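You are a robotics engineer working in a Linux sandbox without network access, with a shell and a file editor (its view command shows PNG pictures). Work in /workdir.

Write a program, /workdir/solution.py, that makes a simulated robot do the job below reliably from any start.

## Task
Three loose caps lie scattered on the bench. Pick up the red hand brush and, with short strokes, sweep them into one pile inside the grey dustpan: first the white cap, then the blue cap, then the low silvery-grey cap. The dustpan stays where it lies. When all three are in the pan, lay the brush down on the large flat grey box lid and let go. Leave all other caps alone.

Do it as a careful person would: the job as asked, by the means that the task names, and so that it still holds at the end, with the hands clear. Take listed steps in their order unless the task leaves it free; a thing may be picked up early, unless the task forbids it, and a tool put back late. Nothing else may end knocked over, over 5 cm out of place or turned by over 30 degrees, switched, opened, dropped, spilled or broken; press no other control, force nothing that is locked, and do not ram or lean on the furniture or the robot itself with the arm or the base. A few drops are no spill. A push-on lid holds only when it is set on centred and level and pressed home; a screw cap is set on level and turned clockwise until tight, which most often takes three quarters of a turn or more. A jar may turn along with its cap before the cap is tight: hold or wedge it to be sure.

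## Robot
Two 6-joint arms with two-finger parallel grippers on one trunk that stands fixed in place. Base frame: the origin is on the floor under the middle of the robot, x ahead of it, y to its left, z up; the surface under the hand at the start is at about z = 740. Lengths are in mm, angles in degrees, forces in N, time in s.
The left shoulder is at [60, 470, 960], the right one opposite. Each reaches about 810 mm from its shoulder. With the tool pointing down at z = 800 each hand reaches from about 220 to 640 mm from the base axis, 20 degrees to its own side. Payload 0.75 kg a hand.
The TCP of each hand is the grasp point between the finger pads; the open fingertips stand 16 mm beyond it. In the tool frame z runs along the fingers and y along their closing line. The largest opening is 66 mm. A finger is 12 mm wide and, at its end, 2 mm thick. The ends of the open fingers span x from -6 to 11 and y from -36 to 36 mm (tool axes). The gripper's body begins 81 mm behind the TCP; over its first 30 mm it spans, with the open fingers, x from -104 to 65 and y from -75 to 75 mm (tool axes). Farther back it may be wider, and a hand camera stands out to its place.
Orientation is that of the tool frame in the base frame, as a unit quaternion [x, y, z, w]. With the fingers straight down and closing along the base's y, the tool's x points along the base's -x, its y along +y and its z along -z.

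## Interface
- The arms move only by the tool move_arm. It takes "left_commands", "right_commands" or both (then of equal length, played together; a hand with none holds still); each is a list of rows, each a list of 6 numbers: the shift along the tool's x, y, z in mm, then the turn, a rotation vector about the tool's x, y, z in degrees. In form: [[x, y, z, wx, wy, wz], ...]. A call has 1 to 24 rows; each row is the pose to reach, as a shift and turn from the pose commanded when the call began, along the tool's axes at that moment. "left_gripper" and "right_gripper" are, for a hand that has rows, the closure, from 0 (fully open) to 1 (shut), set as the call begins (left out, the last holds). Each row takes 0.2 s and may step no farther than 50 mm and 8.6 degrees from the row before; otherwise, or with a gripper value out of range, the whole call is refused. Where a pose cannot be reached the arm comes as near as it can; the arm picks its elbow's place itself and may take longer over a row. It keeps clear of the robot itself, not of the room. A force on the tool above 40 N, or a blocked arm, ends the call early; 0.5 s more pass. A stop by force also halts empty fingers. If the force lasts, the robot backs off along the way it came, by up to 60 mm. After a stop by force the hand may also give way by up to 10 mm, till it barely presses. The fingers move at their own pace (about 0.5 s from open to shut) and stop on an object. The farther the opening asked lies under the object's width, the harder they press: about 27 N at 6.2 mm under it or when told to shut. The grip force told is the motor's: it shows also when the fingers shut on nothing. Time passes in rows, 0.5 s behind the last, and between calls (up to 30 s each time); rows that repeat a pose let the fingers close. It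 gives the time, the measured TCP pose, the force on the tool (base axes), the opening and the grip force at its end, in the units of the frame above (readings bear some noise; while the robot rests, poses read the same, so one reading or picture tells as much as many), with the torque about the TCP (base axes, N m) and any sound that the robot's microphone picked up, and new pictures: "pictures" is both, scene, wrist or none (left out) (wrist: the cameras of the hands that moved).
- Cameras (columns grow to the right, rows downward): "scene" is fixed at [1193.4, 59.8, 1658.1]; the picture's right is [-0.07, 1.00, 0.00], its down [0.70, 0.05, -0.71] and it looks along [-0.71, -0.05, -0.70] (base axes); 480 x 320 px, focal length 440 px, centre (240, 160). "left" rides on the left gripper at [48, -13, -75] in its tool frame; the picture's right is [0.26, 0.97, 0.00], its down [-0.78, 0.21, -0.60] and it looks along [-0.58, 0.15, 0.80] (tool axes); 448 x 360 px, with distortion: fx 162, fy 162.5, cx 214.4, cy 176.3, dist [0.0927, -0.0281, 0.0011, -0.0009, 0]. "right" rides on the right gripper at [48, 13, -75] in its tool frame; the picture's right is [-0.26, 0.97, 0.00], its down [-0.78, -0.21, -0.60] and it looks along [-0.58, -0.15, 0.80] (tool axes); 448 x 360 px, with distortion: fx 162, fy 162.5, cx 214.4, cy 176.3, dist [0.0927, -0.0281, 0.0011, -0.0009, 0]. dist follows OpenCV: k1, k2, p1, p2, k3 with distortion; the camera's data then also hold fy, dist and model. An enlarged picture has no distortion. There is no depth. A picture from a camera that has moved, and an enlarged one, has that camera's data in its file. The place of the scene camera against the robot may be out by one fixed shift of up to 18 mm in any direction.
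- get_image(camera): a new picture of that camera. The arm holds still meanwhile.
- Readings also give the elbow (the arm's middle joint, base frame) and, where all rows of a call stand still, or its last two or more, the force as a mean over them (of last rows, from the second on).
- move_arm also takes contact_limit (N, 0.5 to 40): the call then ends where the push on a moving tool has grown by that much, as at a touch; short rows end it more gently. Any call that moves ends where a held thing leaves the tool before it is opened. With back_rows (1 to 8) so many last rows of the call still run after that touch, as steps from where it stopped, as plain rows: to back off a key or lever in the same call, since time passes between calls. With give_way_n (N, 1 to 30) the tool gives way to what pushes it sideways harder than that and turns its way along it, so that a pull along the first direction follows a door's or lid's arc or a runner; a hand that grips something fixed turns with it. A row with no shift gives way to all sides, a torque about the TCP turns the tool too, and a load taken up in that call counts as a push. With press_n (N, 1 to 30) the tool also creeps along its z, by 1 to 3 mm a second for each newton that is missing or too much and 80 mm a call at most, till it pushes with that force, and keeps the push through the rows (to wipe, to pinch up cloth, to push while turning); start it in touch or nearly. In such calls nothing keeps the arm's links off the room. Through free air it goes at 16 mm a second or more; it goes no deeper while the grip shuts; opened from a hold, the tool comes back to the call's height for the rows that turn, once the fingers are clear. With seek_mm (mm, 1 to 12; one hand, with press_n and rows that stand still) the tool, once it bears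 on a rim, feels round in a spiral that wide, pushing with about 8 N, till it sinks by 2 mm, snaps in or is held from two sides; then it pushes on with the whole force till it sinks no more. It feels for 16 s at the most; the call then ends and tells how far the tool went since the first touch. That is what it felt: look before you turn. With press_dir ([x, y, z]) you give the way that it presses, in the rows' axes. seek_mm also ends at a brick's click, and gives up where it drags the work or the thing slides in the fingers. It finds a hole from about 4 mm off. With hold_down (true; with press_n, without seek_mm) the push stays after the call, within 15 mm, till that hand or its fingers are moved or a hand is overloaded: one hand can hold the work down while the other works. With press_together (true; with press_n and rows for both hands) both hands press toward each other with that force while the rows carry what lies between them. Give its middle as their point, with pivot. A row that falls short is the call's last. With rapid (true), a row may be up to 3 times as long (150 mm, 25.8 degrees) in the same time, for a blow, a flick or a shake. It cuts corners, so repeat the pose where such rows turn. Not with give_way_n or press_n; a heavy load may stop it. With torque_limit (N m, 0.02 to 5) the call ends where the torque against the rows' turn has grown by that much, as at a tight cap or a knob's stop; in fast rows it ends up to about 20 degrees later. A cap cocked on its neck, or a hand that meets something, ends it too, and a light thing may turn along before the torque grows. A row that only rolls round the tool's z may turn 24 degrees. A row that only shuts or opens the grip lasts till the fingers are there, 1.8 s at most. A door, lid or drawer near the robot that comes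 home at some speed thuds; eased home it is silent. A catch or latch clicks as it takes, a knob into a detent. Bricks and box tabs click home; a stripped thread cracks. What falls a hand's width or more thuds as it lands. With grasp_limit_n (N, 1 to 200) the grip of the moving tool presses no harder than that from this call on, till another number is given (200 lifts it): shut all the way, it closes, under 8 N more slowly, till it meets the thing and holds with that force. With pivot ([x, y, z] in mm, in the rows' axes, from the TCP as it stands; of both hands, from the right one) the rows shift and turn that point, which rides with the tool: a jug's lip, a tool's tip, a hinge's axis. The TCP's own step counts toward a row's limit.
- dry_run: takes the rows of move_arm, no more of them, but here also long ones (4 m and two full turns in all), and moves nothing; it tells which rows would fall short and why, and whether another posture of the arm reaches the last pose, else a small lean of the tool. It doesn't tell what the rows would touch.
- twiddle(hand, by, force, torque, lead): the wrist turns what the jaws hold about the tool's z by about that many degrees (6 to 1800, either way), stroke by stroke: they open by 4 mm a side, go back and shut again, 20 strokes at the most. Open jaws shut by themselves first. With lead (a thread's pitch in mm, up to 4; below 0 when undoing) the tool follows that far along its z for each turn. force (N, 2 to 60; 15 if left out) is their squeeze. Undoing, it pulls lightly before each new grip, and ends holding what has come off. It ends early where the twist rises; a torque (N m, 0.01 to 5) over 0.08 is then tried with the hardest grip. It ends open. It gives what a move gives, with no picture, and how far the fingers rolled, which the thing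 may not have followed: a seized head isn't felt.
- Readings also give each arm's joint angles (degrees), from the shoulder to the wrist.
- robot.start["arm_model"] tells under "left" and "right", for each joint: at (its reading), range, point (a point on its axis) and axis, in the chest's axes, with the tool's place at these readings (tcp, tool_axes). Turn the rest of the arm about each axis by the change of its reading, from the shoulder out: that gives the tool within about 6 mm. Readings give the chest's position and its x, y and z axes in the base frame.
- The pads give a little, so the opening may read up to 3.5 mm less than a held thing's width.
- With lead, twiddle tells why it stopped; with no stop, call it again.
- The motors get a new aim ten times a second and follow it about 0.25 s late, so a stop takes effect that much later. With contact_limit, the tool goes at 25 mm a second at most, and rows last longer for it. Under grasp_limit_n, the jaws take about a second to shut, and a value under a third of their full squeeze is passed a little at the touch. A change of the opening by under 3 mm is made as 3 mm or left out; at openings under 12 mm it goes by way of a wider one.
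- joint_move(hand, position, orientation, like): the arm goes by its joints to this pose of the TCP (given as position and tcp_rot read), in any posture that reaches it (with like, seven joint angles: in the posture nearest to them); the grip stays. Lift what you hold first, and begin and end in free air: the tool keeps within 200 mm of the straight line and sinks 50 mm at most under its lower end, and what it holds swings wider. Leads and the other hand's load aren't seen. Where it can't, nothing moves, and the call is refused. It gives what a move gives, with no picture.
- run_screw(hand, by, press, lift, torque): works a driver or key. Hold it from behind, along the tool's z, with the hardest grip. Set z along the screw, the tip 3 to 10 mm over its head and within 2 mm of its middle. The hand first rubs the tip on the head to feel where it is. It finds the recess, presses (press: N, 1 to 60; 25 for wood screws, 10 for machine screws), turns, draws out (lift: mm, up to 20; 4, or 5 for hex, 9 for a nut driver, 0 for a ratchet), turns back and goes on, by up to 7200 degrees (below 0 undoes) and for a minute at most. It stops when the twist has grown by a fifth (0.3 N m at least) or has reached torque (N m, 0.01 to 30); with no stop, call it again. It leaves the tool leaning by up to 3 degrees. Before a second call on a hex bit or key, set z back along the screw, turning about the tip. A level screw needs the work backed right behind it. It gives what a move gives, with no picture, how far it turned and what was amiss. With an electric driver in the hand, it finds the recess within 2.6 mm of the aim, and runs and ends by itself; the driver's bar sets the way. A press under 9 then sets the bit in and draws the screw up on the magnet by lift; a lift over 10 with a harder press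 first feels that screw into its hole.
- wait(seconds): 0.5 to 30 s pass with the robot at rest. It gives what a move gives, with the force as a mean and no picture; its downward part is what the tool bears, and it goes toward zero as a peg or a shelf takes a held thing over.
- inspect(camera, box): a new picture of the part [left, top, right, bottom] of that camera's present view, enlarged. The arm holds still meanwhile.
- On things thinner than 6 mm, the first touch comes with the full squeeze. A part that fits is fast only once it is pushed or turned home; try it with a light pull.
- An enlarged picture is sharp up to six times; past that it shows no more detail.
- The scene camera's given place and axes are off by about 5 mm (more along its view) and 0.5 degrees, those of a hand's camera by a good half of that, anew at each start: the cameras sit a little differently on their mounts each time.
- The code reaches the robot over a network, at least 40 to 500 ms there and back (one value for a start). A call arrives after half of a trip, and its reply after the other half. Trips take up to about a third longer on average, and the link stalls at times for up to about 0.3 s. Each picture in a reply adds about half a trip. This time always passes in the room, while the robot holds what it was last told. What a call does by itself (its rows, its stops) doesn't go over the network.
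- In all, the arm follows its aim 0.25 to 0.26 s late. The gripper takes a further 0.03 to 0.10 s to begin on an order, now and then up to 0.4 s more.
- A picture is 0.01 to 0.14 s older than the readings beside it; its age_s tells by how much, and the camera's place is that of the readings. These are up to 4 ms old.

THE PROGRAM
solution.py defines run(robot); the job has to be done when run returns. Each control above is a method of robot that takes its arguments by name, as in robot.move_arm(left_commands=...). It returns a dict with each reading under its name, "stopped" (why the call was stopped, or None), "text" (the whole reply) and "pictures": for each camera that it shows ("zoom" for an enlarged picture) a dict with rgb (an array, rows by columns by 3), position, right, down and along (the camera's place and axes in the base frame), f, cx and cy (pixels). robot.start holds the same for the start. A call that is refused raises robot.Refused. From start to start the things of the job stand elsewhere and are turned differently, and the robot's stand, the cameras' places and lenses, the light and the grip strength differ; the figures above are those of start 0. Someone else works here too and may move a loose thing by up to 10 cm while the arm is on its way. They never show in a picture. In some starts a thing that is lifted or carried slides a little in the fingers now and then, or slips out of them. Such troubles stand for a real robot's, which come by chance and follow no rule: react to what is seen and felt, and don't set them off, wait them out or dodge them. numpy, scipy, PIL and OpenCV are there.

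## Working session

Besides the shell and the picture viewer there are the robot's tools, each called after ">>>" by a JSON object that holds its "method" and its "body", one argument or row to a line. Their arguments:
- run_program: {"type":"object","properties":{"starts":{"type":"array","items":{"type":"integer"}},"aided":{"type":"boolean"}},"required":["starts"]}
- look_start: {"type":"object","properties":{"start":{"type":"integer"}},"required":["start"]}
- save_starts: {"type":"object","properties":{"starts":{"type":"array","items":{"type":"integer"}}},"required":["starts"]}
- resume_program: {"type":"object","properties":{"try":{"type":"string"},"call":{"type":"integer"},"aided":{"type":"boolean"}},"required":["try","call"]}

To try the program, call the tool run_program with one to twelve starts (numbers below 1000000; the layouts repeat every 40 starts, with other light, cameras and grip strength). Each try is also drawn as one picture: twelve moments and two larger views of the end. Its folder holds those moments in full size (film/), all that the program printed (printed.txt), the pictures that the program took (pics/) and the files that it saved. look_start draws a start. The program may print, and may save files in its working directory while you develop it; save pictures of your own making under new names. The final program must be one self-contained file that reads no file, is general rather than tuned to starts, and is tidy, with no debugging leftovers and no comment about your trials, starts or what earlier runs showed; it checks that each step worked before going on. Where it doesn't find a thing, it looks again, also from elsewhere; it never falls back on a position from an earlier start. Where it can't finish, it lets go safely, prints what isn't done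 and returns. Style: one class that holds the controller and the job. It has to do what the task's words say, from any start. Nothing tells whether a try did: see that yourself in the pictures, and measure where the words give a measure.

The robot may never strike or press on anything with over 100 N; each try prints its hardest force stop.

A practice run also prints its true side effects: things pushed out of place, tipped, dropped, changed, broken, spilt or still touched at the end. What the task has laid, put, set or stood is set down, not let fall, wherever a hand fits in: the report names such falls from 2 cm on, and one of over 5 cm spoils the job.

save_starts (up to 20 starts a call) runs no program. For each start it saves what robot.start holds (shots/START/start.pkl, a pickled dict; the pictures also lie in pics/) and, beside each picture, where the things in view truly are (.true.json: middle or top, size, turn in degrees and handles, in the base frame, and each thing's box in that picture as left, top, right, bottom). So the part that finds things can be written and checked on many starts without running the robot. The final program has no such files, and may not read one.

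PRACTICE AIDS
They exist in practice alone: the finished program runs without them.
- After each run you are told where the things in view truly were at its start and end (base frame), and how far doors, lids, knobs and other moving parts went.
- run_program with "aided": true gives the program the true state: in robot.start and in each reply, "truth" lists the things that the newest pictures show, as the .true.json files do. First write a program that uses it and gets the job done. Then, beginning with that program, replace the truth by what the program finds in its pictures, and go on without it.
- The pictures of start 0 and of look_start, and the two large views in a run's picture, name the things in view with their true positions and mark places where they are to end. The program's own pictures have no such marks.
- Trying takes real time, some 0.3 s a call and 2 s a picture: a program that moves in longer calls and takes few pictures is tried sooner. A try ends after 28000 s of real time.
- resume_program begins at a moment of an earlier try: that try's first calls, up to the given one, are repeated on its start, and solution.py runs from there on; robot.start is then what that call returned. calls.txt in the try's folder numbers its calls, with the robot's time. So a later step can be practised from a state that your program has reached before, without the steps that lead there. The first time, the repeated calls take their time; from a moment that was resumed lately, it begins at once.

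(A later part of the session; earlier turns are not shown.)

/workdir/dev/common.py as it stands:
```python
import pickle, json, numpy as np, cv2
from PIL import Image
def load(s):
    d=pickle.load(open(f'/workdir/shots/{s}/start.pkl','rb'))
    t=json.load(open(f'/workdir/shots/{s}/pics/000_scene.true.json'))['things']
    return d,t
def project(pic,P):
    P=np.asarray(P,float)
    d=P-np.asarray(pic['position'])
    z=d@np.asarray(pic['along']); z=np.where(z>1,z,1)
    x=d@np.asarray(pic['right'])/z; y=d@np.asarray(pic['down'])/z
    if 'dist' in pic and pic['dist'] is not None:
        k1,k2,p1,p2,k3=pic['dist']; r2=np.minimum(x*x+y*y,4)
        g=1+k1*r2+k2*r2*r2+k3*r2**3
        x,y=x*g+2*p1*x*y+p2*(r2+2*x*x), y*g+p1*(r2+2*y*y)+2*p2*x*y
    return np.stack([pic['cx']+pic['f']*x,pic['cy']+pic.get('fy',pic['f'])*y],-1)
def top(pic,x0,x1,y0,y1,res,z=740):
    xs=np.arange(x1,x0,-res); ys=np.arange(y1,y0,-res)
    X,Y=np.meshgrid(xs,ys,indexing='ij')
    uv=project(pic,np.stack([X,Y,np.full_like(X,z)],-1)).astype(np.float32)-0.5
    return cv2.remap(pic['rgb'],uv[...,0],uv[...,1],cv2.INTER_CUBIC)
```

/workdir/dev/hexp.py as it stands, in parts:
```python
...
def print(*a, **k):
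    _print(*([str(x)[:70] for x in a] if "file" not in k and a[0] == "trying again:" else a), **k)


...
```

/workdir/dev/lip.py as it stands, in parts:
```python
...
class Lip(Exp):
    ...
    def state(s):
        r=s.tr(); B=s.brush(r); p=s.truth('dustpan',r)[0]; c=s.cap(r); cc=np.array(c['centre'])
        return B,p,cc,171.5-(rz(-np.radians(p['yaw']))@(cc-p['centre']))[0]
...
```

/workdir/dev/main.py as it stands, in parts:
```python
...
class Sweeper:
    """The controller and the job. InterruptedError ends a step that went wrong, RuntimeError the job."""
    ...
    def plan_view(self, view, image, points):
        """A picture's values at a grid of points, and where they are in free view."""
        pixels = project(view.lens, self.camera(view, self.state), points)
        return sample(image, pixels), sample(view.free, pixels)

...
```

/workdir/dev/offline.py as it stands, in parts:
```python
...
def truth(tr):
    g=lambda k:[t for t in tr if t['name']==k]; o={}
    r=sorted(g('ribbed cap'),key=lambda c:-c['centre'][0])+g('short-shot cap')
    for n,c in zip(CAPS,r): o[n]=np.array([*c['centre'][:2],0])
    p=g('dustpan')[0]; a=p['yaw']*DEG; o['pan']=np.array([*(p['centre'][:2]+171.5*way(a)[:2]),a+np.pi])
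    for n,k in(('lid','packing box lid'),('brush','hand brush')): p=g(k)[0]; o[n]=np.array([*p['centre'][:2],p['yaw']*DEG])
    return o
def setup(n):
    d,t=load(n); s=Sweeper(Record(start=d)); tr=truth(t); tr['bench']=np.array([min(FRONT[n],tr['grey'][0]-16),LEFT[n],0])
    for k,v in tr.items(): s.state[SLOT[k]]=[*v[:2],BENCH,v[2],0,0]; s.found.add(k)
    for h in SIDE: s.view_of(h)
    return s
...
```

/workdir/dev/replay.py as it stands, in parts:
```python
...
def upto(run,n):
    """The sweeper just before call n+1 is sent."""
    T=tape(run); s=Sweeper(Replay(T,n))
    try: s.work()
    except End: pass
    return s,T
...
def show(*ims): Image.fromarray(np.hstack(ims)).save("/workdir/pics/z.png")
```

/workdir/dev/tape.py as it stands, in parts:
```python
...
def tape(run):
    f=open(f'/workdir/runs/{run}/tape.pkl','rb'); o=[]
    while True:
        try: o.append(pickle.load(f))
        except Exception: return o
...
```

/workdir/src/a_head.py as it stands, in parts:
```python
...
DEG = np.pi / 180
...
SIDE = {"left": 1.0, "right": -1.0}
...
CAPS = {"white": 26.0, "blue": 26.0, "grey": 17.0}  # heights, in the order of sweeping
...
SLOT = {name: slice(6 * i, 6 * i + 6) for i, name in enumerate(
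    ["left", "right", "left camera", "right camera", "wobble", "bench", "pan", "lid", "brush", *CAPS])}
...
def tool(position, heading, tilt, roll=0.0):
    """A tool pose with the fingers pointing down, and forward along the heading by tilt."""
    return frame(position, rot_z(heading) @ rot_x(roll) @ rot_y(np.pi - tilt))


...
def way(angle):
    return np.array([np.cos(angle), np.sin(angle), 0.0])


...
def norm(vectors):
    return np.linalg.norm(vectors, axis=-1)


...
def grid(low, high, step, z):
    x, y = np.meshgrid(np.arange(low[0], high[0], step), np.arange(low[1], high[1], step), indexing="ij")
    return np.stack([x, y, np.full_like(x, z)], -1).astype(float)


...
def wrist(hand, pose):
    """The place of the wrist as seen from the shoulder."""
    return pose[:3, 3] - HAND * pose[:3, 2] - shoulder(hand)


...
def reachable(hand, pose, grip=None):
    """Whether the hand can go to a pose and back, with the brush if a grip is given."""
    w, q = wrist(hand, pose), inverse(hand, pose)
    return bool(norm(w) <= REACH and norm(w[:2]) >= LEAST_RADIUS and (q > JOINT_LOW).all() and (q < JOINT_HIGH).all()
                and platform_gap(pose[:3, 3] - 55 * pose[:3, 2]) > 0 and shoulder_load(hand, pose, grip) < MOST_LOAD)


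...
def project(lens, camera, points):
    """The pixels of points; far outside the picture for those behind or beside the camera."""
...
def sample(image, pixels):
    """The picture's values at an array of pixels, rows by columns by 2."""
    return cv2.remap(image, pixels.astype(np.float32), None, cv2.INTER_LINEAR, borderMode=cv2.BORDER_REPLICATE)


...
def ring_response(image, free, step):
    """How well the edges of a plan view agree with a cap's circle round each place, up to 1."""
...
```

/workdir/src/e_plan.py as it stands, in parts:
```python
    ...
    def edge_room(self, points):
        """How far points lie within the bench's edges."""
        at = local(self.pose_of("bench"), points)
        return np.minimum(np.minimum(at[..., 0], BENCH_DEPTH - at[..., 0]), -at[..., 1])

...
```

```bash
cd /workdir; cat dev/dbg.py; cat dev/lg.sh; cat dev/inhand.py; cat dev/replay.py; cat dev/offline.py; cat dev/ed.py; ls runs | tail -20
```

```text
# ---- debugging footer
import pickle, time, traceback
np.set_printoptions(precision=1, suppress=True, linewidth=220)
LOG = open("log.txt", "w")


def log(*a):
    print(*a, file=LOG, flush=True)


class Tape:
    def __init__(s, robot):
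        s.robot, s.start, s.Refused, s.n, s.pics = robot, robot.start, robot.Refused, 0, 0
        s.file = open("tape.pkl", "wb"); pickle.dump(("start", {}, dict(robot.start)), s.file)
        s.truth = []
        s.note(robot.start)

    def note(s, r):
        if r.get("truth"): s.truth = r["truth"]

    def __getattr__(s, name):
        def call(**k):
            r = getattr(s.robot, name)(**k); s.n += 1
            pickle.dump((name, k, dict(r, state=s.me.state.copy(), holder=s.me.holder)), s.file); s.file.flush(); s.note(r)
            if r.get("stopped"): log("   STOPPED", s.n, r["stopped"][:50])
            return r
        return call


def true_of(truth, name, near):
    kinds = {"white": "ribbed cap", "blue": "ribbed cap", "grey": "short-shot cap", "pan": "dustpan", "lid": "packing box lid", "brush": "hand brush"}
    c = [t for t in truth if t["name"] == kinds.get(name)]
    if not c: return None
    t = min(c, key=lambda t: norm(np.array(t.get("centre", t.get("top")))[:2] - near[:2]))
    p, a = np.array(t.get("centre", t.get("top")), float), t.get("yaw", 0) * DEG
    if name == "pan": p, a = p + 171.5 * way(a), a + np.pi
    return p, a


def err(self, name):
    v = self.state[SLOT[name]]; t = true_of(self.robot.truth, name, v)
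    o = f"{name}{v[:2].round().astype(int)}"
    if name not in CAPS: o += f"/{wrap(v[3]) / DEG:.0f}"
    if name == "brush": o += f"/r{v[5] / DEG:.0f}/z{v[2] - BENCH:.0f}"
    if t is not None:
        o += f" e{(v[:2] - t[0][:2]).round().astype(int)}"
        if name not in CAPS: o += f"/{wrap((v[3] - t[1]) * (2 if name == 'lid' else 1)) / DEG / (2 if name == 'lid' else 1):.1f}"
    return o


def traced(name, after=None):
    inner = getattr(Sweeper, name)

    def outer(self, *a, **k):
        try:
            r = inner(self, *a, **k)
        except Exception as e:
            log(f"[{self.robot.n} {self.reply['time_s']:.0f}s] {name} raised {str(e)[:40]}"); raise
        log(f"[{self.robot.n} {self.reply['time_s']:.0f}s] {name}", after(self, r, *a, **k) if after else "")
        return r
    setattr(Sweeper, name, outer)


def stroke_text(self, st, name):
    at = local(self.pose_of("pan"), self.spot_of(name))[:2]
    if st is None: return f"{name} at {at} stays"
    return (f"{name} at {at} dir {wrap(st.direction) / DEG:.0f} turn {wrap(st.direction - self.state[SLOT['pan']][3]) / DEG:.0f} L {st.length} hold {(st.hold / [1, 1, DEG, DEG]).round()}"
            f" {'MOUNT gap %.0f' % st.gap if st.mounts else ''} price {st.price:.1f}")


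def cap_text(self, r, name):
    e = getattr(self, "expected", {}).pop(name, None); o = ""
    if e is not None:
        d = rot_z(-e[1]) @ (self.spot_of(name) - e[0]); o = f" OFF along {d[0]:.0f} side {d[1]:.0f}"
    return err(self, name) + " " + err(self, "pan") + f" age {self.pan_age} slide {self.slide} w {self.opening('left'):.1f}" + o


def swept_text(self, r, name, st):
    self.expected = {name: (self.spot_of(name), st.direction)}
    return ""


traced("survey", lambda self, r: "\n   " + "\n   ".join(err(self, n) for n in (*EDGES, *CAPS)) + f"\n   offs {self.state[:12] / DEG}")
traced("take", lambda self, r, hand, *a: f"{hand} w {self.opening(hand):.1f} tip {self.tip_rows}")
traced("put", lambda self, r, pose: err(self, "brush"))
traced("check_brush", lambda self, r, hand: f"{hand} {r} " + err(self, "brush"))
traced("search_brush", lambda self, r, *a: self.dbg)
traced("find_brush", lambda self, r: err(self, "brush"))
traced("find_pan", lambda self, r, hand: err(self, "pan"))
traced("find_lid", lambda self, r: err(self, "lid"))
traced("find_cap", cap_text)
traced("next_stroke", stroke_text)
traced("sweep_stroke", swept_text)
traced("look", lambda self, r, hand, *a, **k: f"{hand} {r.seen if r else None}")
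traced("track_caps", lambda self, r, *a: r)


_print = print
def print(*a, **k):
    _print(*([str(x)[:70] for x in a] if "file" not in k and a[0] == "trying again:" else a), **k)


def run(robot):
    t = time.time(); s = Sweeper(Tape(robot)); s.robot.me = s
    try:
        s.work()
    except Exception:
        log(traceback.format_exc()); print("CRASH", traceback.format_exc().splitlines()[-3:])
    print(f"calls {s.robot.n} swept {len(s.swept)} laid {s.laid} wall {time.time() - t:.0f}")
#!/bin/bash
# lg.sh RUN [from [to]]: the log without routine lines
grep -v "\] look\|track_caps\|sweep_stroke" /workdir/runs/$1/log.txt | sed -n "${2:-9},${3:-999}p" | sed -e 's/ age [0-9a-z]*//; s/find_cap //; s/next_stroke [a-z]* /   > /; s/ price.*//; s/  */ /g; s/\. / /g; s/\.\]/]/g' | cut -c1-150
from tape import *
from scipy.optimize import least_squares
def true_brush(r):
    b=[t for t in r.get("truth",[]) if t["name"]=="hand brush"]
    if not b: return None
    b=b[0]; d=np.array(b["handles"][0])-b["centre"]; ext=b["foot_top_z"][1]-b["foot_top_z"][0]
    def res(v):
        R=rot_z(v[0])@rot_y(v[1])@rot_x(v[2])
        return [*(R@[-85,0,24]-d),(np.arccos(R[2,2])/DEG-b["tilt"]),wrap(v[0]-b["yaw"]*DEG)/DEG,abs(R[2])@[284,36,78]-ext]
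    v=min((least_squares(res,[b["yaw"]*DEG,0.05,r0]) for r0 in (-0.3,0.3,3.1)),key=lambda o:o.cost).x
    R=rot_z(v[0])@rot_y(v[1])@rot_x(v[2]); return frame(b["centre"]-R@[0,0,39],R),v
if __name__=="__main__":
    T=tape(sys.argv[1]); h=sys.argv[2]; last=T[-1][2]["state"]
    for i in range(int(sys.argv[3]),min(len(T),int(sys.argv[4]))):
        r=T[i][2]; t=true_brush(r)
        if t is None or (len(sys.argv)>5 and not r["pictures"]): continue
        q=inverse(h,pose_in(r,h)); p=forward(h,q+last[SLOT[h]]+FLEX*gravity(h,q)); rel=handle_grip()@np.linalg.inv(p)@t[0]
        e=Rotation.from_matrix(rel[:3,:3]).as_euler("ZYX")/DEG
        print(i,"%.0fs"%r["time_s"],"brush",t[0][:3,3],"pitch roll",t[1][1:]/DEG,"| in hand ypr",e,"grip at",local(t[0],p[:3,3]),"w",r[h+"_gripper_width"],"pic" if r["pictures"] else "")
from tape import *
from PIL import Image
class End(Exception): pass
class Replay:
    class Refused(Exception): pass
    def __init__(s,T,upto): s.T,s.n,s.upto,s.start=T,0,upto,T[0][2]
    def __getattr__(s,name):
        def call(**k):
            if s.n>=s.upto: raise End
            s.n+=1; return s.T[s.n][2]
        return call
def upto(run,n):
    """The sweeper just before call n+1 is sent."""
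    T=tape(run); s=Sweeper(Replay(T,n))
    try: s.work()
    except End: pass
    return s,T
def overlay(s,view,names,rgb,Z=3,state=None):
    state=s.state if state is None else state
    im=cv2.resize(rgb,None,fx=Z,fy=Z,interpolation=cv2.INTER_CUBIC); cam=s.camera(view,state)
    for name in names:
        pose=place(state[SLOT[name]])
        if name in CAPS: pts=np.array([29*way(a)+[0,0,CAPS[name]] for a in np.arange(0,6.28,0.3)])
        else: pts=edge_samples(name,local(pose,cam[:3,3]))[0]
        for p in project(view.lens,cam,apply(pose,pts)): cv2.circle(im,tuple(np.rint((p+0.5)*Z).astype(int).tolist()),2,(0,255,0),-1)
    return im
def show(*ims): Image.fromarray(np.hstack(ims)).save("/workdir/pics/z.png")
import sys,time,pickle; sys.path.insert(0,'/workdir/dev')
from main import *
from common import load
from plantest import LEFT,FRONT
np.set_printoptions(precision=1,suppress=True,linewidth=200)
def truth(tr):
    g=lambda k:[t for t in tr if t['name']==k]; o={}
    r=sorted(g('ribbed cap'),key=lambda c:-c['centre'][0])+g('short-shot cap')
    for n,c in zip(CAPS,r): o[n]=np.array([*c['centre'][:2],0])
    p=g('dustpan')[0]; a=p['yaw']*DEG; o['pan']=np.array([*(p['centre'][:2]+171.5*way(a)[:2]),a+np.pi])
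    for n,k in(('lid','packing box lid'),('brush','hand brush')): p=g(k)[0]; o[n]=np.array([*p['centre'][:2],p['yaw']*DEG])
    return o
def setup(n):
    d,t=load(n); s=Sweeper(Record(start=d)); tr=truth(t); tr['bench']=np.array([min(FRONT[n],tr['grey'][0]-16),LEFT[n],0])
    for k,v in tr.items(): s.state[SLOT[k]]=[*v[:2],BENCH,v[2],0,0]; s.found.add(k)
    for h in SIDE: s.view_of(h)
    return s
def simulate(n,noise=3,show=False):
    s=setup(n); rng=np.random.default_rng(n); o=f'{n:2d}'; t=time.time()
    for name in CAPS:
        k=0; first=None
        try:
            while k<40:
                st=s.next_stroke(name)
                if st is None: break
                if first is None: first=st.price
                L=st.length
                if st.mounts: L=st.gap+FLICK_TO/np.cos(st.direction-s.state[SLOT['pan']][3]) if st.gap<LIP_GAP+10 else st.gap-LIP_GAP
                if show: print(name,s.spot_of(name)[:2],local(s.pose_of('pan'),s.spot_of(name))[:2],'turn %d L %d'%(wrap(st.direction-s.state[SLOT['pan']][3])/DEG,L),st.hold/[1,1,DEG,DEG],st.mounts,round(st.price,1))
                s.state[SLOT[name]][:3]+=L*way(st.direction)+np.r_[rng.normal(0,noise,2),0]; k+=1
        except RuntimeError as e: o+=f' | {name} FAIL after {k}'; break
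        s.swept.append(name); o+=f' | {k:2d} ({first:3.0f}) {local(s.pose_of("pan"),s.spot_of(name))[:2].round()}'
    print(o,f'{time.time()-t:.0f}s',flush=True)
if __name__=='__main__':
    for n in sys.argv[1:]: simulate(int(n.strip('v')),show='v' in n)
A, B, C, D, E, F = ("/workdir/src/%s.py" % n for n in "a_head b_move c_see d_look e_plan f_job".split())
def sub(path, old, new):
    s = open(path).read()
    assert s.count(old) == 1, (path, old, s.count(old))
    open(path, "w").write(s.replace(old, new))
def cut(path, first, last, new):
    """Replace from the start of `first` up to (not including) `last`."""
    s = open(path).read(); i = s.index(first); j = s.index(last, i + 1) if last else len(s)
    assert s.count(first) == 1, first
    open(path, "w").write(s[:i] + new + s[j:])
033_start3
034_start0
034_start3
035_start3
035_start32
035_start34
035_start7
036_start3
036_start7
036_start81
036_start82
036_start85
036_start86
036_start88
036_start89
037_start3
037_start82
037_start88
038_start0
038_start86
```

```bash
cd /workdir; dev/lg.sh 038_start86 1 60; ls runs/038_start86; cat runs/038_start86/printed.txt | head -20; cat dev/tape.py
```

```text
[5 15s] search_brush [(80, 0), (-27, -90), (-19, 180)]
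[5 15s] survey 
 brush[ 321 -201]/41/r0/z-1 e[-1 -2]/-0.3
 pan[695 323]/158 e[-1 5]/0.8
 lid[ 599 -275]/99 e[2 1]/0.3
 bench[225 551]/0
 white[608 81] e[1 1]
 blue[461 80] e[-1 3]
 grey[259 127] e[3 4]
 offs [ 0.2 -0.1 0.1 -1.1 0.9 -0.1 -0.5 -0.1 -0.2 2.1 -0.4 1.7]
[7 30s] check_brush right True brush[ 318 -199]/41/r0/z-1 e[-4 0]/-0.0
[11 38s] take right w 33.8 tip []
[18 49s] put brush[400 -40]/0/r0/z0 e[ -5 -100]/2.0
[21 61s] check_brush left False brush[400 -40]/0/r0/z0 e[ -5 -100]/2.0
[21 61s] take raised the brush isn't where it was
Traceback (most recent call last):
 File "solution.py", line 1603, in run
 s.survey(); s.get_brush()
 ~~~~~~~~~~~^^
 File "solution.py", line 1286, in get_brush
 self.take("left", handle_grip(), 21)
 ~~~~~~~~~^^^^^^^^^^^^^^^^^^^^^^^^^^^
 File "solution.py", line 1520, in outer
 r = inner(self, *a, **k)
 File "solution.py", line 1232, in take
 raise InterruptedError("the brush isn't where it was")
InterruptedError: the brush isn't where it was

calls.txt
film
film.png
log.txt
pics
printed.txt
solution.py
tape.pkl
import pickle,sys,numpy as np
sys.path.insert(0,'/workdir/dev')
from main import *
np.set_printoptions(precision=1,suppress=True,linewidth=220)
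def tape(run):
    f=open(f'/workdir/runs/{run}/tape.pkl','rb'); o=[]
    while True:
        try: o.append(pickle.load(f))
        except Exception: return o
def pose_in(r,h): return frame(r[h+'_position'],Rotation.from_quat(r[h+'_tcp_rot']).as_matrix())
if __name__=='__main__':
    T=tape(sys.argv[1]); h=sys.argv[2]
    for i in range(int(sys.argv[3]),min(len(T),int(sys.argv[4]))):
        n,k,r=T[i]; p=pose_in(r,h)
        print(i,r['time_s'],'rows',len(k.get(h+'_commands',[])),p[:3,3],'reach %.0f'%norm(wrist(h,p)),np.array(r[h+'_joint angles'])[[0,1,3,4,5,6]],'F',np.array(r[h+'_wrist_force']),'w',r[h+'_gripper_width'],(r['stopped'] or '')[:18])
```

```bash
cd /workdir; dev/lg.sh 036_start89 1 30; cat runs/036_start89/printed.txt | head; ls runs/036_start89
```

```text
[5 16s] search_brush [(115, 0), (-18, 90), (-5, 180)]
[9 37s] survey raised not found: white, blue, grey
stopping: not found: white, blue, grey; not done: the white cap isn't in the pan, the blue cap isn't in the pan, the grey cap isn't in the pan, the brush isn't on the lid
calls 11 swept 0 laid False wall 34
calls.txt
film
film.png
log.txt
pics
printed.txt
solution.py
tape.pkl
```

```bash
cd /workdir/dev; python3 inhand.py 038_start86 right 7 22; python3 tape.py 038_start86 right 10 22; python3 - <<'E'
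from tape import *
T=tape('038_start86')
for i,(n,k,r) in enumerate(T):
    print(i,[ (t['name'][:6],np.array(t.get('centre')).round().tolist()) for t in r.get('truth',[]) if 'cap' in t['name'] and t.get('centre')[0]<780 and t['centre'][1]>-100] if r.get('truth') else None)
E
```

```text
7 30s brush [ 322. -199.  740.] pitch roll [0. 0.] | in hand ypr [ 75.5 -11.9 -38.3] grip at [-38.5 -47.8 234.6] w 65.9 pic
8 33s brush [ 322. -199.  740.] pitch roll [0. 0.] | in hand ypr [  0.2 -39.9  -0.6] grip at [ 27.3   5.4 124.3] w 65.9 
9 35s brush [ 322. -199.  740.] pitch roll [0. 0.] | in hand ypr [  0.3 -39.8   0. ] grip at [27.8  3.6 54.5] w 65.9 
10 36s brush [ 320.5 -196.5  740. ] pitch roll [-0.  -1.1] | in hand ypr [ -0.2 -39.8  -0.7] grip at [27.2 -0.6 53.7] w 33.8 
11 38s brush [ 320.2 -196.6  844. ] pitch roll [ 0.3 -0.8] | in hand ypr [ -0.9 -39.9  -0.1] grip at [26.2 -0.1 53.6] w 33.8 pic
12 40s brush [391.2 -51.8 842. ] pitch roll [-0.2 -1.1] | in hand ypr [ -0.3 -40.7  -0.6] grip at [27.1  0.7 54.7] w 33.8 
13 42s brush [403.  -40.1 740. ] pitch roll [ 0.  -0.1] | in hand ypr [ -0.6 -39.6  -0.3] grip at [27.9  1.5 55.6] w 33.8 
14 43s brush [404. -37. 740.] pitch roll [0. 0.] | in hand ypr [ -0.1 -39.4  -0.9] grip at [27.3  0.9 55.7] w 33.8 
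15 44s brush [404.  -34.9 740. ] pitch roll [-0.   0.1] | in hand ypr [  0.4 -39.4  -1.3] grip at [27.   0.4 55.7] w 33.8 
16 45s brush [404.  -43.1 740.5] pitch roll [-0. -9.] | in hand ypr [ -0.4 -39.7  -8.9] grip at [27.1 -2.2 40.8] w 41.9 
17 47s brush [402.9 -43.  741.6] pitch roll [  0.2 -21.1] | in hand ypr [  0.4 -39.6 -21.4] grip at [ 27.9 -10.9  37.1] w 65.9 
18 49s brush [407.3  60.2 808.9] pitch roll [  3.4 179.6] | in hand ypr [  -2.5  -36.6 -178.7] grip at [ 20.6 106.6 -56. ] w 65.9 
19 55s brush [407.3  60.2 808.9] pitch roll [  3.4 179.6] | in hand ypr [  8.3 -36.  174. ] grip at [ -28.8  413.1 -288.8] w 65.9 
20 56s brush [407.3  60.2 808.9] pitch roll [  3.4 179.6] | in hand ypr [ 21.5 -34.2 165.6] grip at [ -70.4  604.  -285.4] w 65.9 
21 61s brush [407.3  60.2 808.9] pitch roll [  3.4 179.6] | in hand ypr [ 21.9 -34.3 165.4] grip at [ -71.6  604.9 -284.7] w 65.9 pic
10 36.0 rows 3 [ 339.4 -179.9  790.1] reach 405 [ 46.9  27.2 107.2  -2.4  46.2   3.9] F [ 8.6  8.6 10.8] w 33.8 
11 37.8 rows 6 [ 340.4 -180.4  894. ] reach 427 [ 47.   15.9 101.6  -2.3  63.4   4. ] F [ 0.9  0.9 -9.3] w 33.8 
12 39.8 rows 7 [417.4 -50.8 891.4] reach 570 [50.3 45.9 50.8 -1.9 84.5 47.9] F [-17.5 -22.5  -4.9] w 33.8 
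13 41.8 rows 7 [429.3 -39.8 789.9] reach 568 [50.1 55.6 52.1 -2.1 72.4 47.6] F [ 7.4 11.  12.1] w 33.8 
14 42.8 rows 2 [429.6 -37.2 790. ] reach 568 [50.2 55.7 51.9 -1.9 72.  47.6] F [-18.1 -17.7  13.8] w 33.8 
15 43.9 rows 2 [429.3 -35.5 790. ] reach 569 [50.2 55.8 51.6 -1.7 72.  47.6] F [-16.8 -15.3  15.1] w 33.8 
16 45.3 rows 3 [429.3 -40.2 775.5] reach 568 [50.1 57.1 51.9 -2.2 71.4 47.6] F [-0.1 -0.2  5. ] w 41.9 
17 46.7 rows 3 [429.2 -41.  774.4] reach 568 [50.  57.2 51.9 -2.2 71.4 47.7] F [-7.3 -6.5  4.9] w 65.9 
18 49.2 rows 9 [426.4 -47.6 858.9] reach 570 [49.8 49.3 50.7 -2.1 80.7 47.5] F [-14.7 -17.4   0.7] w 65.9 
19 54.7 rows 24 [ 382.6 -352.4 1099.4] reach 483 [21.2 -2.6 85.5 -2.  97.2 27.7] F [14.6  6.1  9.6] w 65.9 
20 56.5 rows 6 [ 332.2 -543.  1100.4] reach 442 [-13.8 -14.1  97.5  -1.8  96.9   3.7] F [14.8 -2.4  7. ] w 65.9 
21 60.9 rows 0 [ 330.9 -543.9 1099.8] reach 441 [-14.  -14.2  97.7  -1.7  96.9   3.6] F [11.1 -1.5  4.1] w 65.9 
0 [('ribbed', [607.0, 80.0, 753.0]), ('ribbed', [462.0, 77.0, 753.0]), ('short-', [256.0, 123.0, 748.0])]
1 [('ribbed', [607.0, 80.0, 753.0]), ('ribbed', [462.0, 77.0, 753.0]), ('short-', [256.0, 123.0, 748.0])]
2 [('ribbed', [607.0, 80.0, 753.0]), ('ribbed', [462.0, 77.0, 753.0]), ('short-', [256.0, 123.0, 748.0])]
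3 [('ribbed', [607.0, 80.0, 753.0]), ('ribbed', [462.0, 77.0, 753.0]), ('short-', [256.0, 123.0, 748.0])]
4 [('ribbed', [607.0, 80.0, 753.0]), ('ribbed', [462.0, 77.0, 753.0]), ('short-', [256.0, 123.0, 748.0])]
5 [('ribbed', [607.0, 80.0, 753.0]), ('ribbed', [462.0, 77.0, 753.0]), ('short-', [256.0, 123.0, 748.0])]
6 [('ribbed', [607.0, 80.0, 753.0]), ('ribbed', [462.0, 77.0, 753.0]), ('short-', [256.0, 123.0, 748.0])]
7 [('ribbed', [607.0, 80.0, 753.0]), ('ribbed', [462.0, 77.0, 753.0]), ('short-', [256.0, 123.0, 748.0])]
8 [('ribbed', [607.0, 80.0, 753.0]), ('ribbed', [462.0, 77.0, 753.0]), ('short-', [256.0, 123.0, 748.0])]
9 [('ribbed', [607.0, 80.0, 753.0]), ('ribbed', [462.0, 77.0, 753.0]), ('short-', [256.0, 123.0, 748.0])]
10 [('ribbed', [607.0, 80.0, 753.0]), ('ribbed', [462.0, 77.0, 753.0]), ('short-', [256.0, 123.0, 748.0])]
11 [('ribbed', [607.0, 80.0, 753.0]), ('ribbed', [462.0, 77.0, 753.0]), ('short-', [256.0, 123.0, 748.0])]
12 [('ribbed', [607.0, 80.0, 753.0]), ('ribbed', [462.0, 77.0, 753.0]), ('short-', [256.0, 123.0, 748.0])]
13 [('ribbed', [607.0, 80.0, 753.0]), ('ribbed', [462.0, 77.0, 753.0]), ('short-', [256.0, 123.0, 748.0])]
14 [('ribbed', [607.0, 80.0, 753.0]), ('ribbed', [462.0, 77.0, 753.0]), ('short-', [256.0, 123.0, 748.0])]
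15 [('ribbed', [607.0, 80.0, 753.0]), ('ribbed', [462.0, 77.0, 753.0]), ('short-', [256.0, 123.0, 748.0])]
16 [('ribbed', [607.0, 80.0, 753.0]), ('ribbed', [462.0, 77.0, 753.0]), ('short-', [256.0, 123.0, 748.0])]
17 [('ribbed', [607.0, 80.0, 753.0]), ('ribbed', [462.0, 77.0, 753.0]), ('short-', [256.0, 123.0, 748.0])]
18 [('ribbed', [607.0, 80.0, 753.0]), ('ribbed', [452.0, 254.0, 753.0]), ('short-', [256.0, 123.0, 748.0])]
19 [('ribbed', [607.0, 80.0, 753.0]), ('ribbed', [452.0, 254.0, 753.0]), ('short-', [256.0, 123.0, 748.0])]
20 [('ribbed', [607.0, 80.0, 753.0]), ('ribbed', [452.0, 254.0, 753.0]), ('short-', [256.0, 123.0, 748.0])]
21 [('ribbed', [607.0, 80.0, 753.0]), ('ribbed', [452.0, 254.0, 753.0]), ('short-', [256.0, 123.0, 748.0])]
```

View /workdir/runs/038_start86/film.png

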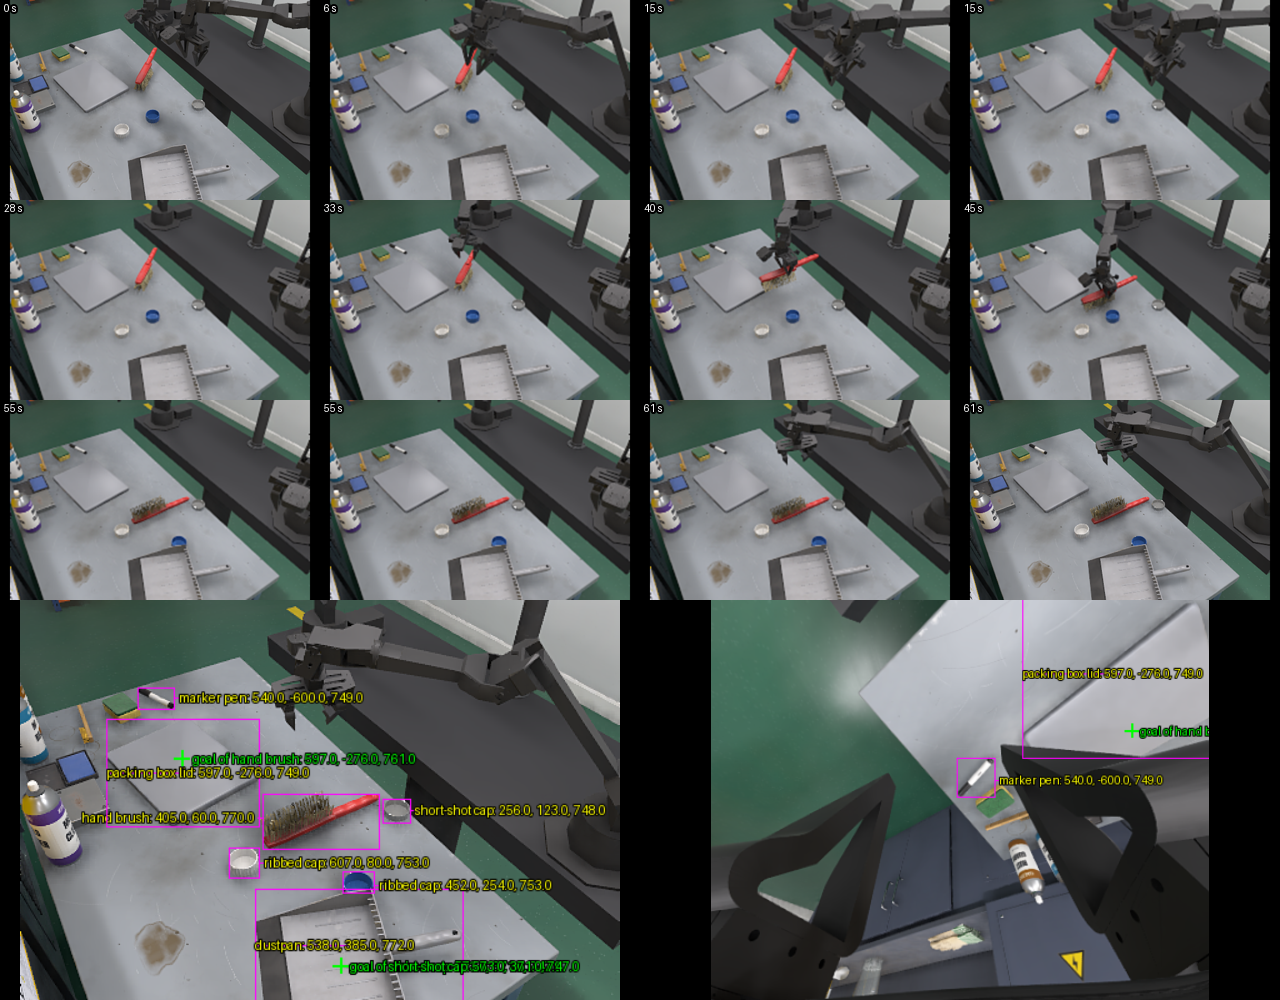

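```bash
cd /workdir/dev; cat lay.py; python3 lay.py 4 10 24 31 33 37; ls -la ../pics | tail -5
```

```text
from offline import *
from PIL import Image, ImageDraw
def draw(s, n, S=0.42, extra=None):
    W, H = int(1250*S), int(900*S); im = Image.new("RGB", (W, H), "white"); d = ImageDraw.Draw(im)
    P = lambda p: ((p[1] + 550) * S, (p[0]) * S)
    b = s.spot_of("bench")
    d.polygon([P((b[0], -550)), P((b[0], b[1])), P((b[0]+715, b[1])), P((b[0]+715, -550))], fill=(225,225,225))
    d.polygon([P((0,-550)),P((0,600)),P((175,600)),P((175,-550))], fill=(120,120,120))
    def box(pose, x0,x1,y0,y1,c): d.polygon([P(p) for p in apply(pose, [(x0,y0,0),(x1,y0,0),(x1,y1,0),(x0,y1,0)])], fill=c, outline="black")
    box(s.pose_of("lid"), -159,159,-119,119,(190,190,200)); pan=s.pose_of("pan")
    box(pan,0,219,-122,122,(170,170,170)); box(pan,0,46,-122,122,(90,90,90)); box(pan,219,343,-12,12,(170,170,170))
    box(s.pose_of("brush"),-142,142,-11,11,"red"); box(s.pose_of("brush"),-28,142,-18,18,"red")
    for k,c in zip(CAPS,("white","blue","grey")):
        x,y=P(s.spot_of(k)); d.ellipse([x-29*S,y-29*S,x+29*S,y+29*S],fill=c,outline="black")
    for h in SIDE:
        x,y=P(shoulder(h))
        for r in (590,850): d.ellipse([x-r*S,y-r*S,x+r*S,y+r*S],outline="green" if h=="left" else "orange")
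    d.text((5,5),str(n),fill="yellow")
    if extra: extra(d,P)
    return im
if __name__=="__main__":
    ns=[int(a) for a in sys.argv[1:]]; ims=[draw(setup(n),n) for n in ns]; w,h=ims[0].size
    o=Image.new("RGB",(3*w,h*((len(ns)+2)//3)),"white")
    for i,im in enumerate(ims): o.paste(im,(i%3*w,i//3*h))
    o.save("/workdir/pics/z.png")
    for n in ns:
        s=setup(n); print(n,"pan",s.state[SLOT["pan"]][[0,1]],round(wrap(s.state[SLOT["pan"]][3])/DEG),"bench",s.spot_of("bench")[:2],*[s.spot_of(k)[:2] for k in CAPS])
4 pan [652.5 444.4] -118 bench [226. 496.] [526. -41.] [400.  10.] [264.  94.]
10 pan [728.3 466. ] -121 bench [226. 480.] [593.  33.] [450.  10.] [345. 107.]
24 pan [608.2 304.7] -66 bench [218. 364.] [ 661. -135.] [ 432. -140.] [323. -49.]
31 pan [611.7 435.8] -102 bench [178. 444.] [ 636. -111.] [400. -40.] [225.  39.]
33 pan [633.9 548.8] -95 bench [230. 556.] [615.  75.] [430.  73.] [397. 164.]
37 pan [649.4 301.1] -136 bench [184. 412.] [ 619. -124.] [ 402. -101.] [263. -11.]
-rw-r--r-- 1 agent agent 2286696 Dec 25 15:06 m2.png
-rw-r--r-- 1 agent agent 2329980 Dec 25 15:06 m3.png
-rw-r--r-- 1 agent agent 2939025 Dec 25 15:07 t0.png
-rw-r--r-- 1 agent agent 2873982 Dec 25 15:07 t1.png
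-rw-r--r-- 1 agent agent   31539 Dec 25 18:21 z.png
```

```bash
cd /workdir/dev; python3 - <<'E'
from replay import *
s,T=upto('036_start89',5)
print([ (t['name'],np.array(t.get('centre')).round().tolist()) for t in T[0][2]['truth'] if 'cap' in t['name']])
old=Sweeper.search_caps
def sc(self,views):
    rings = [(i,ring) for i,view in enumerate(views) for ring in self.rings(view, np.array([150, -350]), np.array([820, 560]))]
    for i,r in sorted(rings,key=lambda r:r[1].spot[0]): print(i,r.spot[:2].round(),'score %.2f blue %.2f light %.2f'%(r.score,r.blue,r.light))
    print()
    return old(self,views)
Sweeper.search_caps=sc
s,T=upto('036_start89',6)
E
```

```text
[('ribbed cap', [596.0, -68.0, 753.0]), ('ribbed cap', [411.0, -36.0, 753.0]), ('short-shot cap', [246.0, 30.0, 748.0])]
6 [413. -40.] score 0.84 blue 0.93 light -0.61
1 [415. -39.] score 0.85 blue 0.92 light -0.67
4 [598. -74.] score 0.69 blue 0.00 light 0.27
8 [599. -77.] score 0.66 blue -0.05 light 0.18
5 [599. -72.] score 0.54 blue -0.07 light 0.08
0 [606. -86.] score 0.67 blue -0.04 light 0.26
3 [609. -65.] score 0.74 blue -0.06 light 0.15
```

View /workdir/pics/z.png

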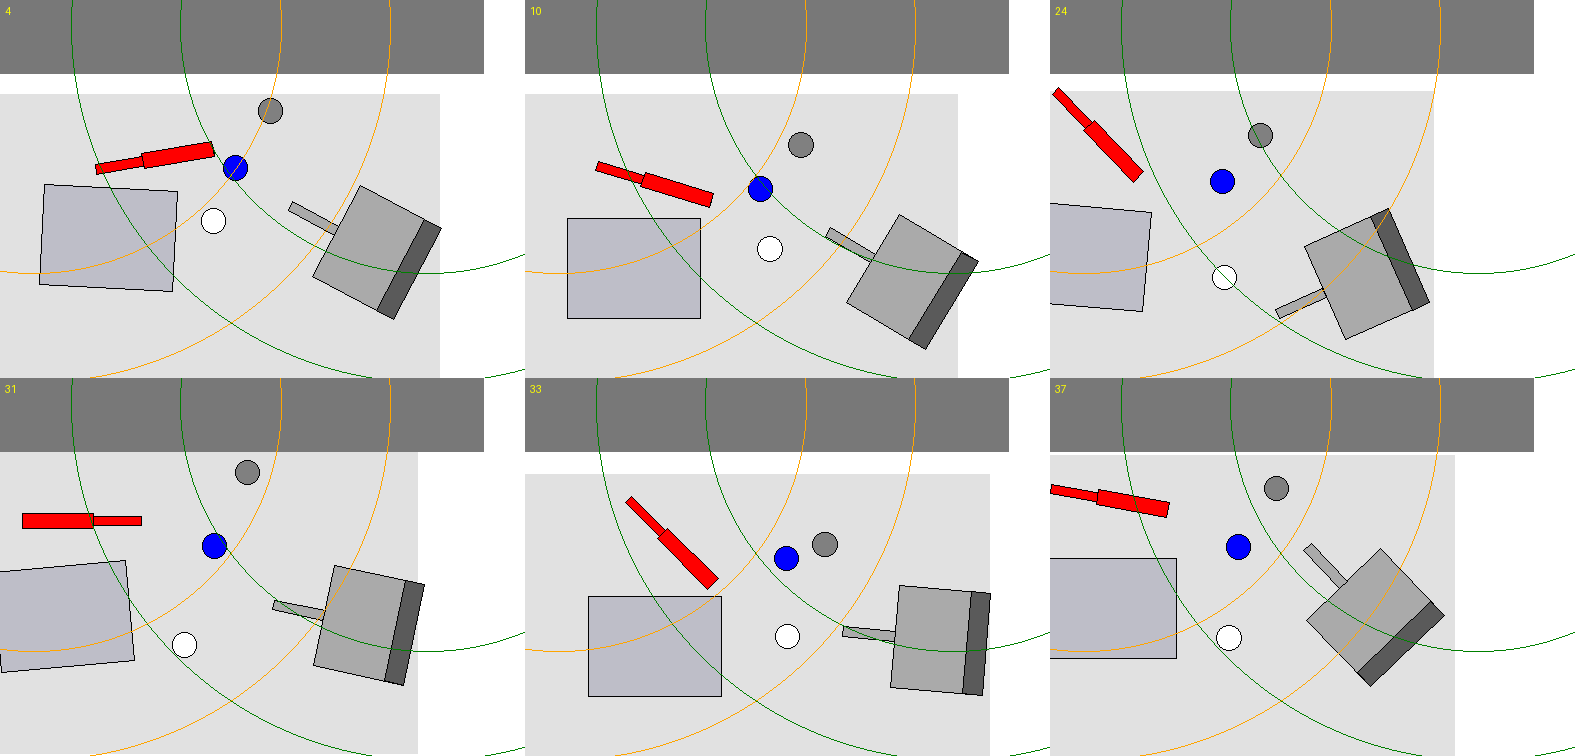

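```bash
cd /workdir/dev; python3 - <<'E'
from replay import *
V=[]
old=Sweeper.search_caps
def sc(self,views):
    V[:]=views
    return old(self,views)
Sweeper.search_caps=sc
s,T=upto('036_start89',6)
print(s.state[SLOT['bench']], s.edge_room(np.array([246,30,757.])))
ims=[]
for i,v in enumerate(V):
    im,free=s.plan_view(v,v.colour,grid((150,-100),(400,150),1.0,757))
    print(i,free[70:125,100:160].mean().round(2),end='; ')
    if free[70:125,100:160].mean()>0.3: ims.append(np.uint8(np.clip(np.exp(im)-15,0,255)*(0.5+0.5*free[...,None])))
    r=ring_response(*s.plan_view(v,v.colour,grid((150,-100),(400,150),2.0,758)),2.0); print(r[35:60,50:80].max().round(2))
show(*ims)
E
```

```text
[198.4 446.4 740.   -0.    0.    0. ] 48.22010036040372
0 0.0; 0.0
1 0.0; 0.0
2 0.0; 0.0
3 0.0; 0.0
4 0.0; 0.0
5 0.0; 0.0
6 0.4; 0.42
7 0.0; 0.0
8 0.64; 0.56
9 0.0; 0.0
```

View /workdir/pics/z.png

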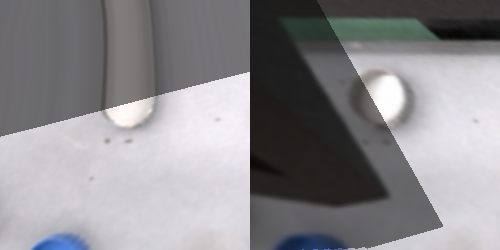

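```bash
cd /workdir/dev; cat > cover.py <<'E'
from offline import *
s=setup(0)
L=[setup(n) for n in range(40)] if 0 else None
def seen(hand,st,pts):
    pose=tool(st[0],st[1]*DEG,st[2]*DEG); cam=pose@s.lens[hand].mount
    ring=np.array([36*way(a) for a in np.arange(0,6.28,0.785)])
    px=project(s.lens[hand],cam,pts[:,None]+ring)
    return (sample(s.lens[hand].free[False],px)>0).all(1)&(norm(pts-cam[:3,3])<520)
G=grid((190,-230),(760,330),40,758)
def cover(sts):
    c=np.zeros(G.shape[:2],int)
    for st in sts:
        for hand,x in zip(SIDE,(st[:3],st[3:])):
            assert reachable(hand,tool(x[0],x[1]*DEG,x[2]*DEG)),(hand,x)
            c+=seen(hand,x,G.reshape(-1,3)).reshape(c.shape)
    return c
R1=[((380, 330, 1120), 0, 12, (340, -300, 1120), 0, -5), ((500, 330, 1090), 0, 25, (440, -330, 1100), 0, 15),
             ((470, 110, 1040), 0, 20, (380, -380, 1080), 70, 5), ((340, 170, 1090), 0, -5, (380, -330, 1080), -40, 0),
             ((400, 260, 1060), -75, 12, (330, -540, 1100), -20, 0)]
R2=[((420, 420, 1090), 60, 10, (400, -200, 1050), 40, 10), ((380, 150, 1050), -30, 5, (330, -420, 1150), 0, 0),
             ((560, 300, 1050), -60, 20, (520, -380, 1050), 50, 20), ((330, 450, 1150), 0, 0, (420, -540, 1100), 0, 20)]
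if __name__=="__main__":
    print(G[0,:,1]); 
    for x,a,b in zip(G[:,0,0],cover(R1),cover(R2)): print(x,a,b)
    P={k:[] for k in CAPS}
    for n in range(40):
        t=truth(load(n)[1])
        for k in CAPS: P[k].append(t[k][:2])
    for k in CAPS: print(k,np.min(P[k],0),np.max(P[k],0))
E
python3 cover.py
```

```text
[-230. -190. -150. -110.  -70.  -30.   10.   50.   90.  130.  170.  210.  250.  290.]
190.0 [1 1 0 0 0 0 0 1 1 1 0 0 0 0] [0 0 0 0 0 0 0 0 0 0 0 0 0 0]
230.0 [1 0 0 0 0 0 0 1 1 1 2 1 1 1] [0 0 0 0 0 0 0 0 0 0 0 0 0 0]
270.0 [2 1 1 0 0 0 0 1 2 2 2 1 1 1] [0 0 1 1 0 0 0 1 1 1 0 0 0 0]
310.0 [1 1 1 2 2 2 1 1 1 2 2 2 1 1] [1 2 1 1 1 2 2 2 1 1 0 0 1 1]
350.0 [1 1 2 2 2 2 1 1 1 2 2 2 1 1] [1 1 1 2 3 2 3 3 2 1 1 1 1 1]
390.0 [1 0 0 2 2 2 0 0 1 2 2 2 2 2] [1 1 1 2 2 1 3 2 1 1 1 1 2 2]
430.0 [2 1 1 1 0 1 1 1 1 3 3 3 3 3] [1 2 2 2 2 0 1 1 2 1 1 1 1 1]
470.0 [2 2 1 1 0 1 1 1 2 3 3 3 4 4] [2 2 2 2 2 0 1 2 2 2 1 1 1 1]
510.0 [3 3 2 0 0 0 1 1 2 4 4 4 4 4] [2 2 2 2 1 0 0 2 2 2 2 1 1 1]
550.0 [3 3 3 1 2 1 2 2 2 3 4 3 3 4] [2 2 1 1 1 1 1 1 2 2 2 1 1 1]
590.0 [1 4 3 3 2 1 1 2 1 2 3 3 4 4] [2 1 1 1 1 2 2 1 1 2 2 1 1 0]
630.0 [0 2 3 3 1 1 1 1 1 2 2 3 3 3] [1 1 1 1 1 2 2 1 2 2 1 1 1 1]
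670.0 [0 1 1 1 0 0 0 1 2 2 2 3 3 2] [1 1 2 1 1 0 1 2 2 2 1 1 1 1]
710.0 [0 0 0 0 0 0 0 0 1 2 2 3 3 2] [1 1 1 0 0 0 0 1 1 1 1 1 1 1]
750.0 [0 0 0 0 0 0 0 0 1 1 1 2 2 1] [1 1 0 0 0 0 0 1 1 1 1 1 1 1]
white [ 526. -135.] [704. 195.]
blue [ 334. -140.] [462. 160.]
grey [225. -49.] [397. 232.]
```

```bash
cd /workdir/dev; cat > cover2.py <<'E'
from cover import *
P=grid((200,-200),(750,300),25,758).reshape(-1,3)
def cands(hand):
    o=[]
    for x,y,z,h,t in product((280,330,380,430,480,540),range(-20,460,50),(1000,1050,1100),range(-90,91,15),(-10,0,10,20,30)):
        st=((x,y*int(SIDE[hand]),z),h,t); pose=tool(st[0],h*DEG,t*DEG)
        if reachable(hand,pose) and norm(wrist(hand,pose))<545: o.append((st,seen(hand,st,P)))
    return o
C={h:cands(h) for h in SIDE}
def val(c): return (np.minimum(c,1)*3+np.minimum(c,2)*1.5+np.minimum(c,3)*0.3).sum(-1)
def greedy(c,k):
    out=[]
    for _ in range(k):
        best=None
        for first,second in (("left","right"),("right","left")):
            M=np.array([m for _,m in C[first]]); i=val(c+M).argmax(); a=C[first][i]
            ok=[(st,m) for st,m in C[second] if abs(st[0][1]-a[0][0][1])>=400]
            M=np.array([m for _,m in ok]); j=val(c+a[1]+M).argmax(); v=val(c+a[1]+ok[j][1])
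            if best is None or v>best[0]: best=(v,{first:a,second:ok[j]})
        c=c+best[1]["left"][1]+best[1]["right"][1]; out.append((*best[1]["left"][0],*best[1]["right"][0]))
        print(out[-1],(c==0).mean().round(3),(c==1).mean().round(3))
    return out
c=sum(seen(h,x,P).astype(int) for st in R1 for h,x in zip(SIDE,(st[:3],st[3:])))
o=greedy(c,2); print(cover(R1+o))
c=sum(seen(h,x,P).astype(int) for st in R2 for h,x in zip(SIDE,(st[:3],st[3:])))
o=greedy(c,1); print(cover(R2+o))
E
OMP_NUM_THREADS=1 python3 cover2.py
```

```text
((430, 130, 1000), -90, 30, (430, -280, 1000), 90, 30) 0.03 0.198
((280, 130, 1100), 0, -10, (380, -280, 1000), 90, 20) 0.0 0.07
[[1 2 1 3 3 3 1 2 2 2 1 1 1 1]
 [1 1 3 3 3 3 2 2 2 2 3 2 2 2]
 [2 2 4 2 3 2 2 2 3 3 3 2 2 2]
 [2 2 4 4 4 3 2 1 2 3 3 3 2 1]
 [2 3 4 4 5 4 3 2 2 3 3 3 2 1]
 [2 3 3 5 5 5 3 3 2 3 3 3 3 2]
 [3 4 4 4 3 4 4 4 2 4 4 4 4 3]
 [3 5 4 4 3 4 4 4 3 4 4 4 5 5]
 [5 6 5 3 2 2 4 4 4 5 5 5 5 4]
 [5 6 6 3 4 3 4 4 3 3 4 3 3 4]
 [3 6 5 4 4 2 2 3 2 2 3 3 4 4]
 [2 4 5 4 3 2 2 2 2 2 2 3 3 3]
 [2 3 3 2 2 1 1 2 3 2 2 3 3 2]
 [1 2 2 1 2 1 1 1 2 2 2 3 3 2]
 [0 2 1 1 1 1 1 1 1 1 1 2 2 1]]
((280, 130, 1100), 0, -10, (430, -280, 1000), 90, 30) 0.034 0.302
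[[0 0 0 1 2 2 1 1 1 1 1 1 1 1]
 [0 0 2 2 2 2 1 1 1 1 1 1 1 1]
 [0 0 3 3 2 1 1 2 2 2 1 1 1 1]
 [1 2 3 3 2 2 2 2 2 2 1 1 2 1]
 [1 2 2 3 4 2 3 3 3 2 2 2 2 1]
 [1 2 2 3 3 2 4 3 2 2 2 2 3 2]
 [1 3 3 3 3 1 2 2 3 2 2 2 2 1]
 [2 3 3 3 3 1 2 3 3 3 2 2 2 2]
 [3 3 3 3 2 1 1 3 3 3 3 2 2 1]
 [3 3 2 2 2 2 2 2 2 2 2 1 1 1]
 [3 2 2 2 2 2 2 1 1 2 2 1 1 0]
 [2 2 2 2 2 2 2 1 2 2 1 1 1 1]
 [2 2 3 2 2 0 1 2 2 2 1 1 1 1]
 [1 2 2 1 1 0 0 1 1 1 1 1 1 1]
 [1 2 1 1 0 0 0 1 1 1 1 1 1 1]]
```

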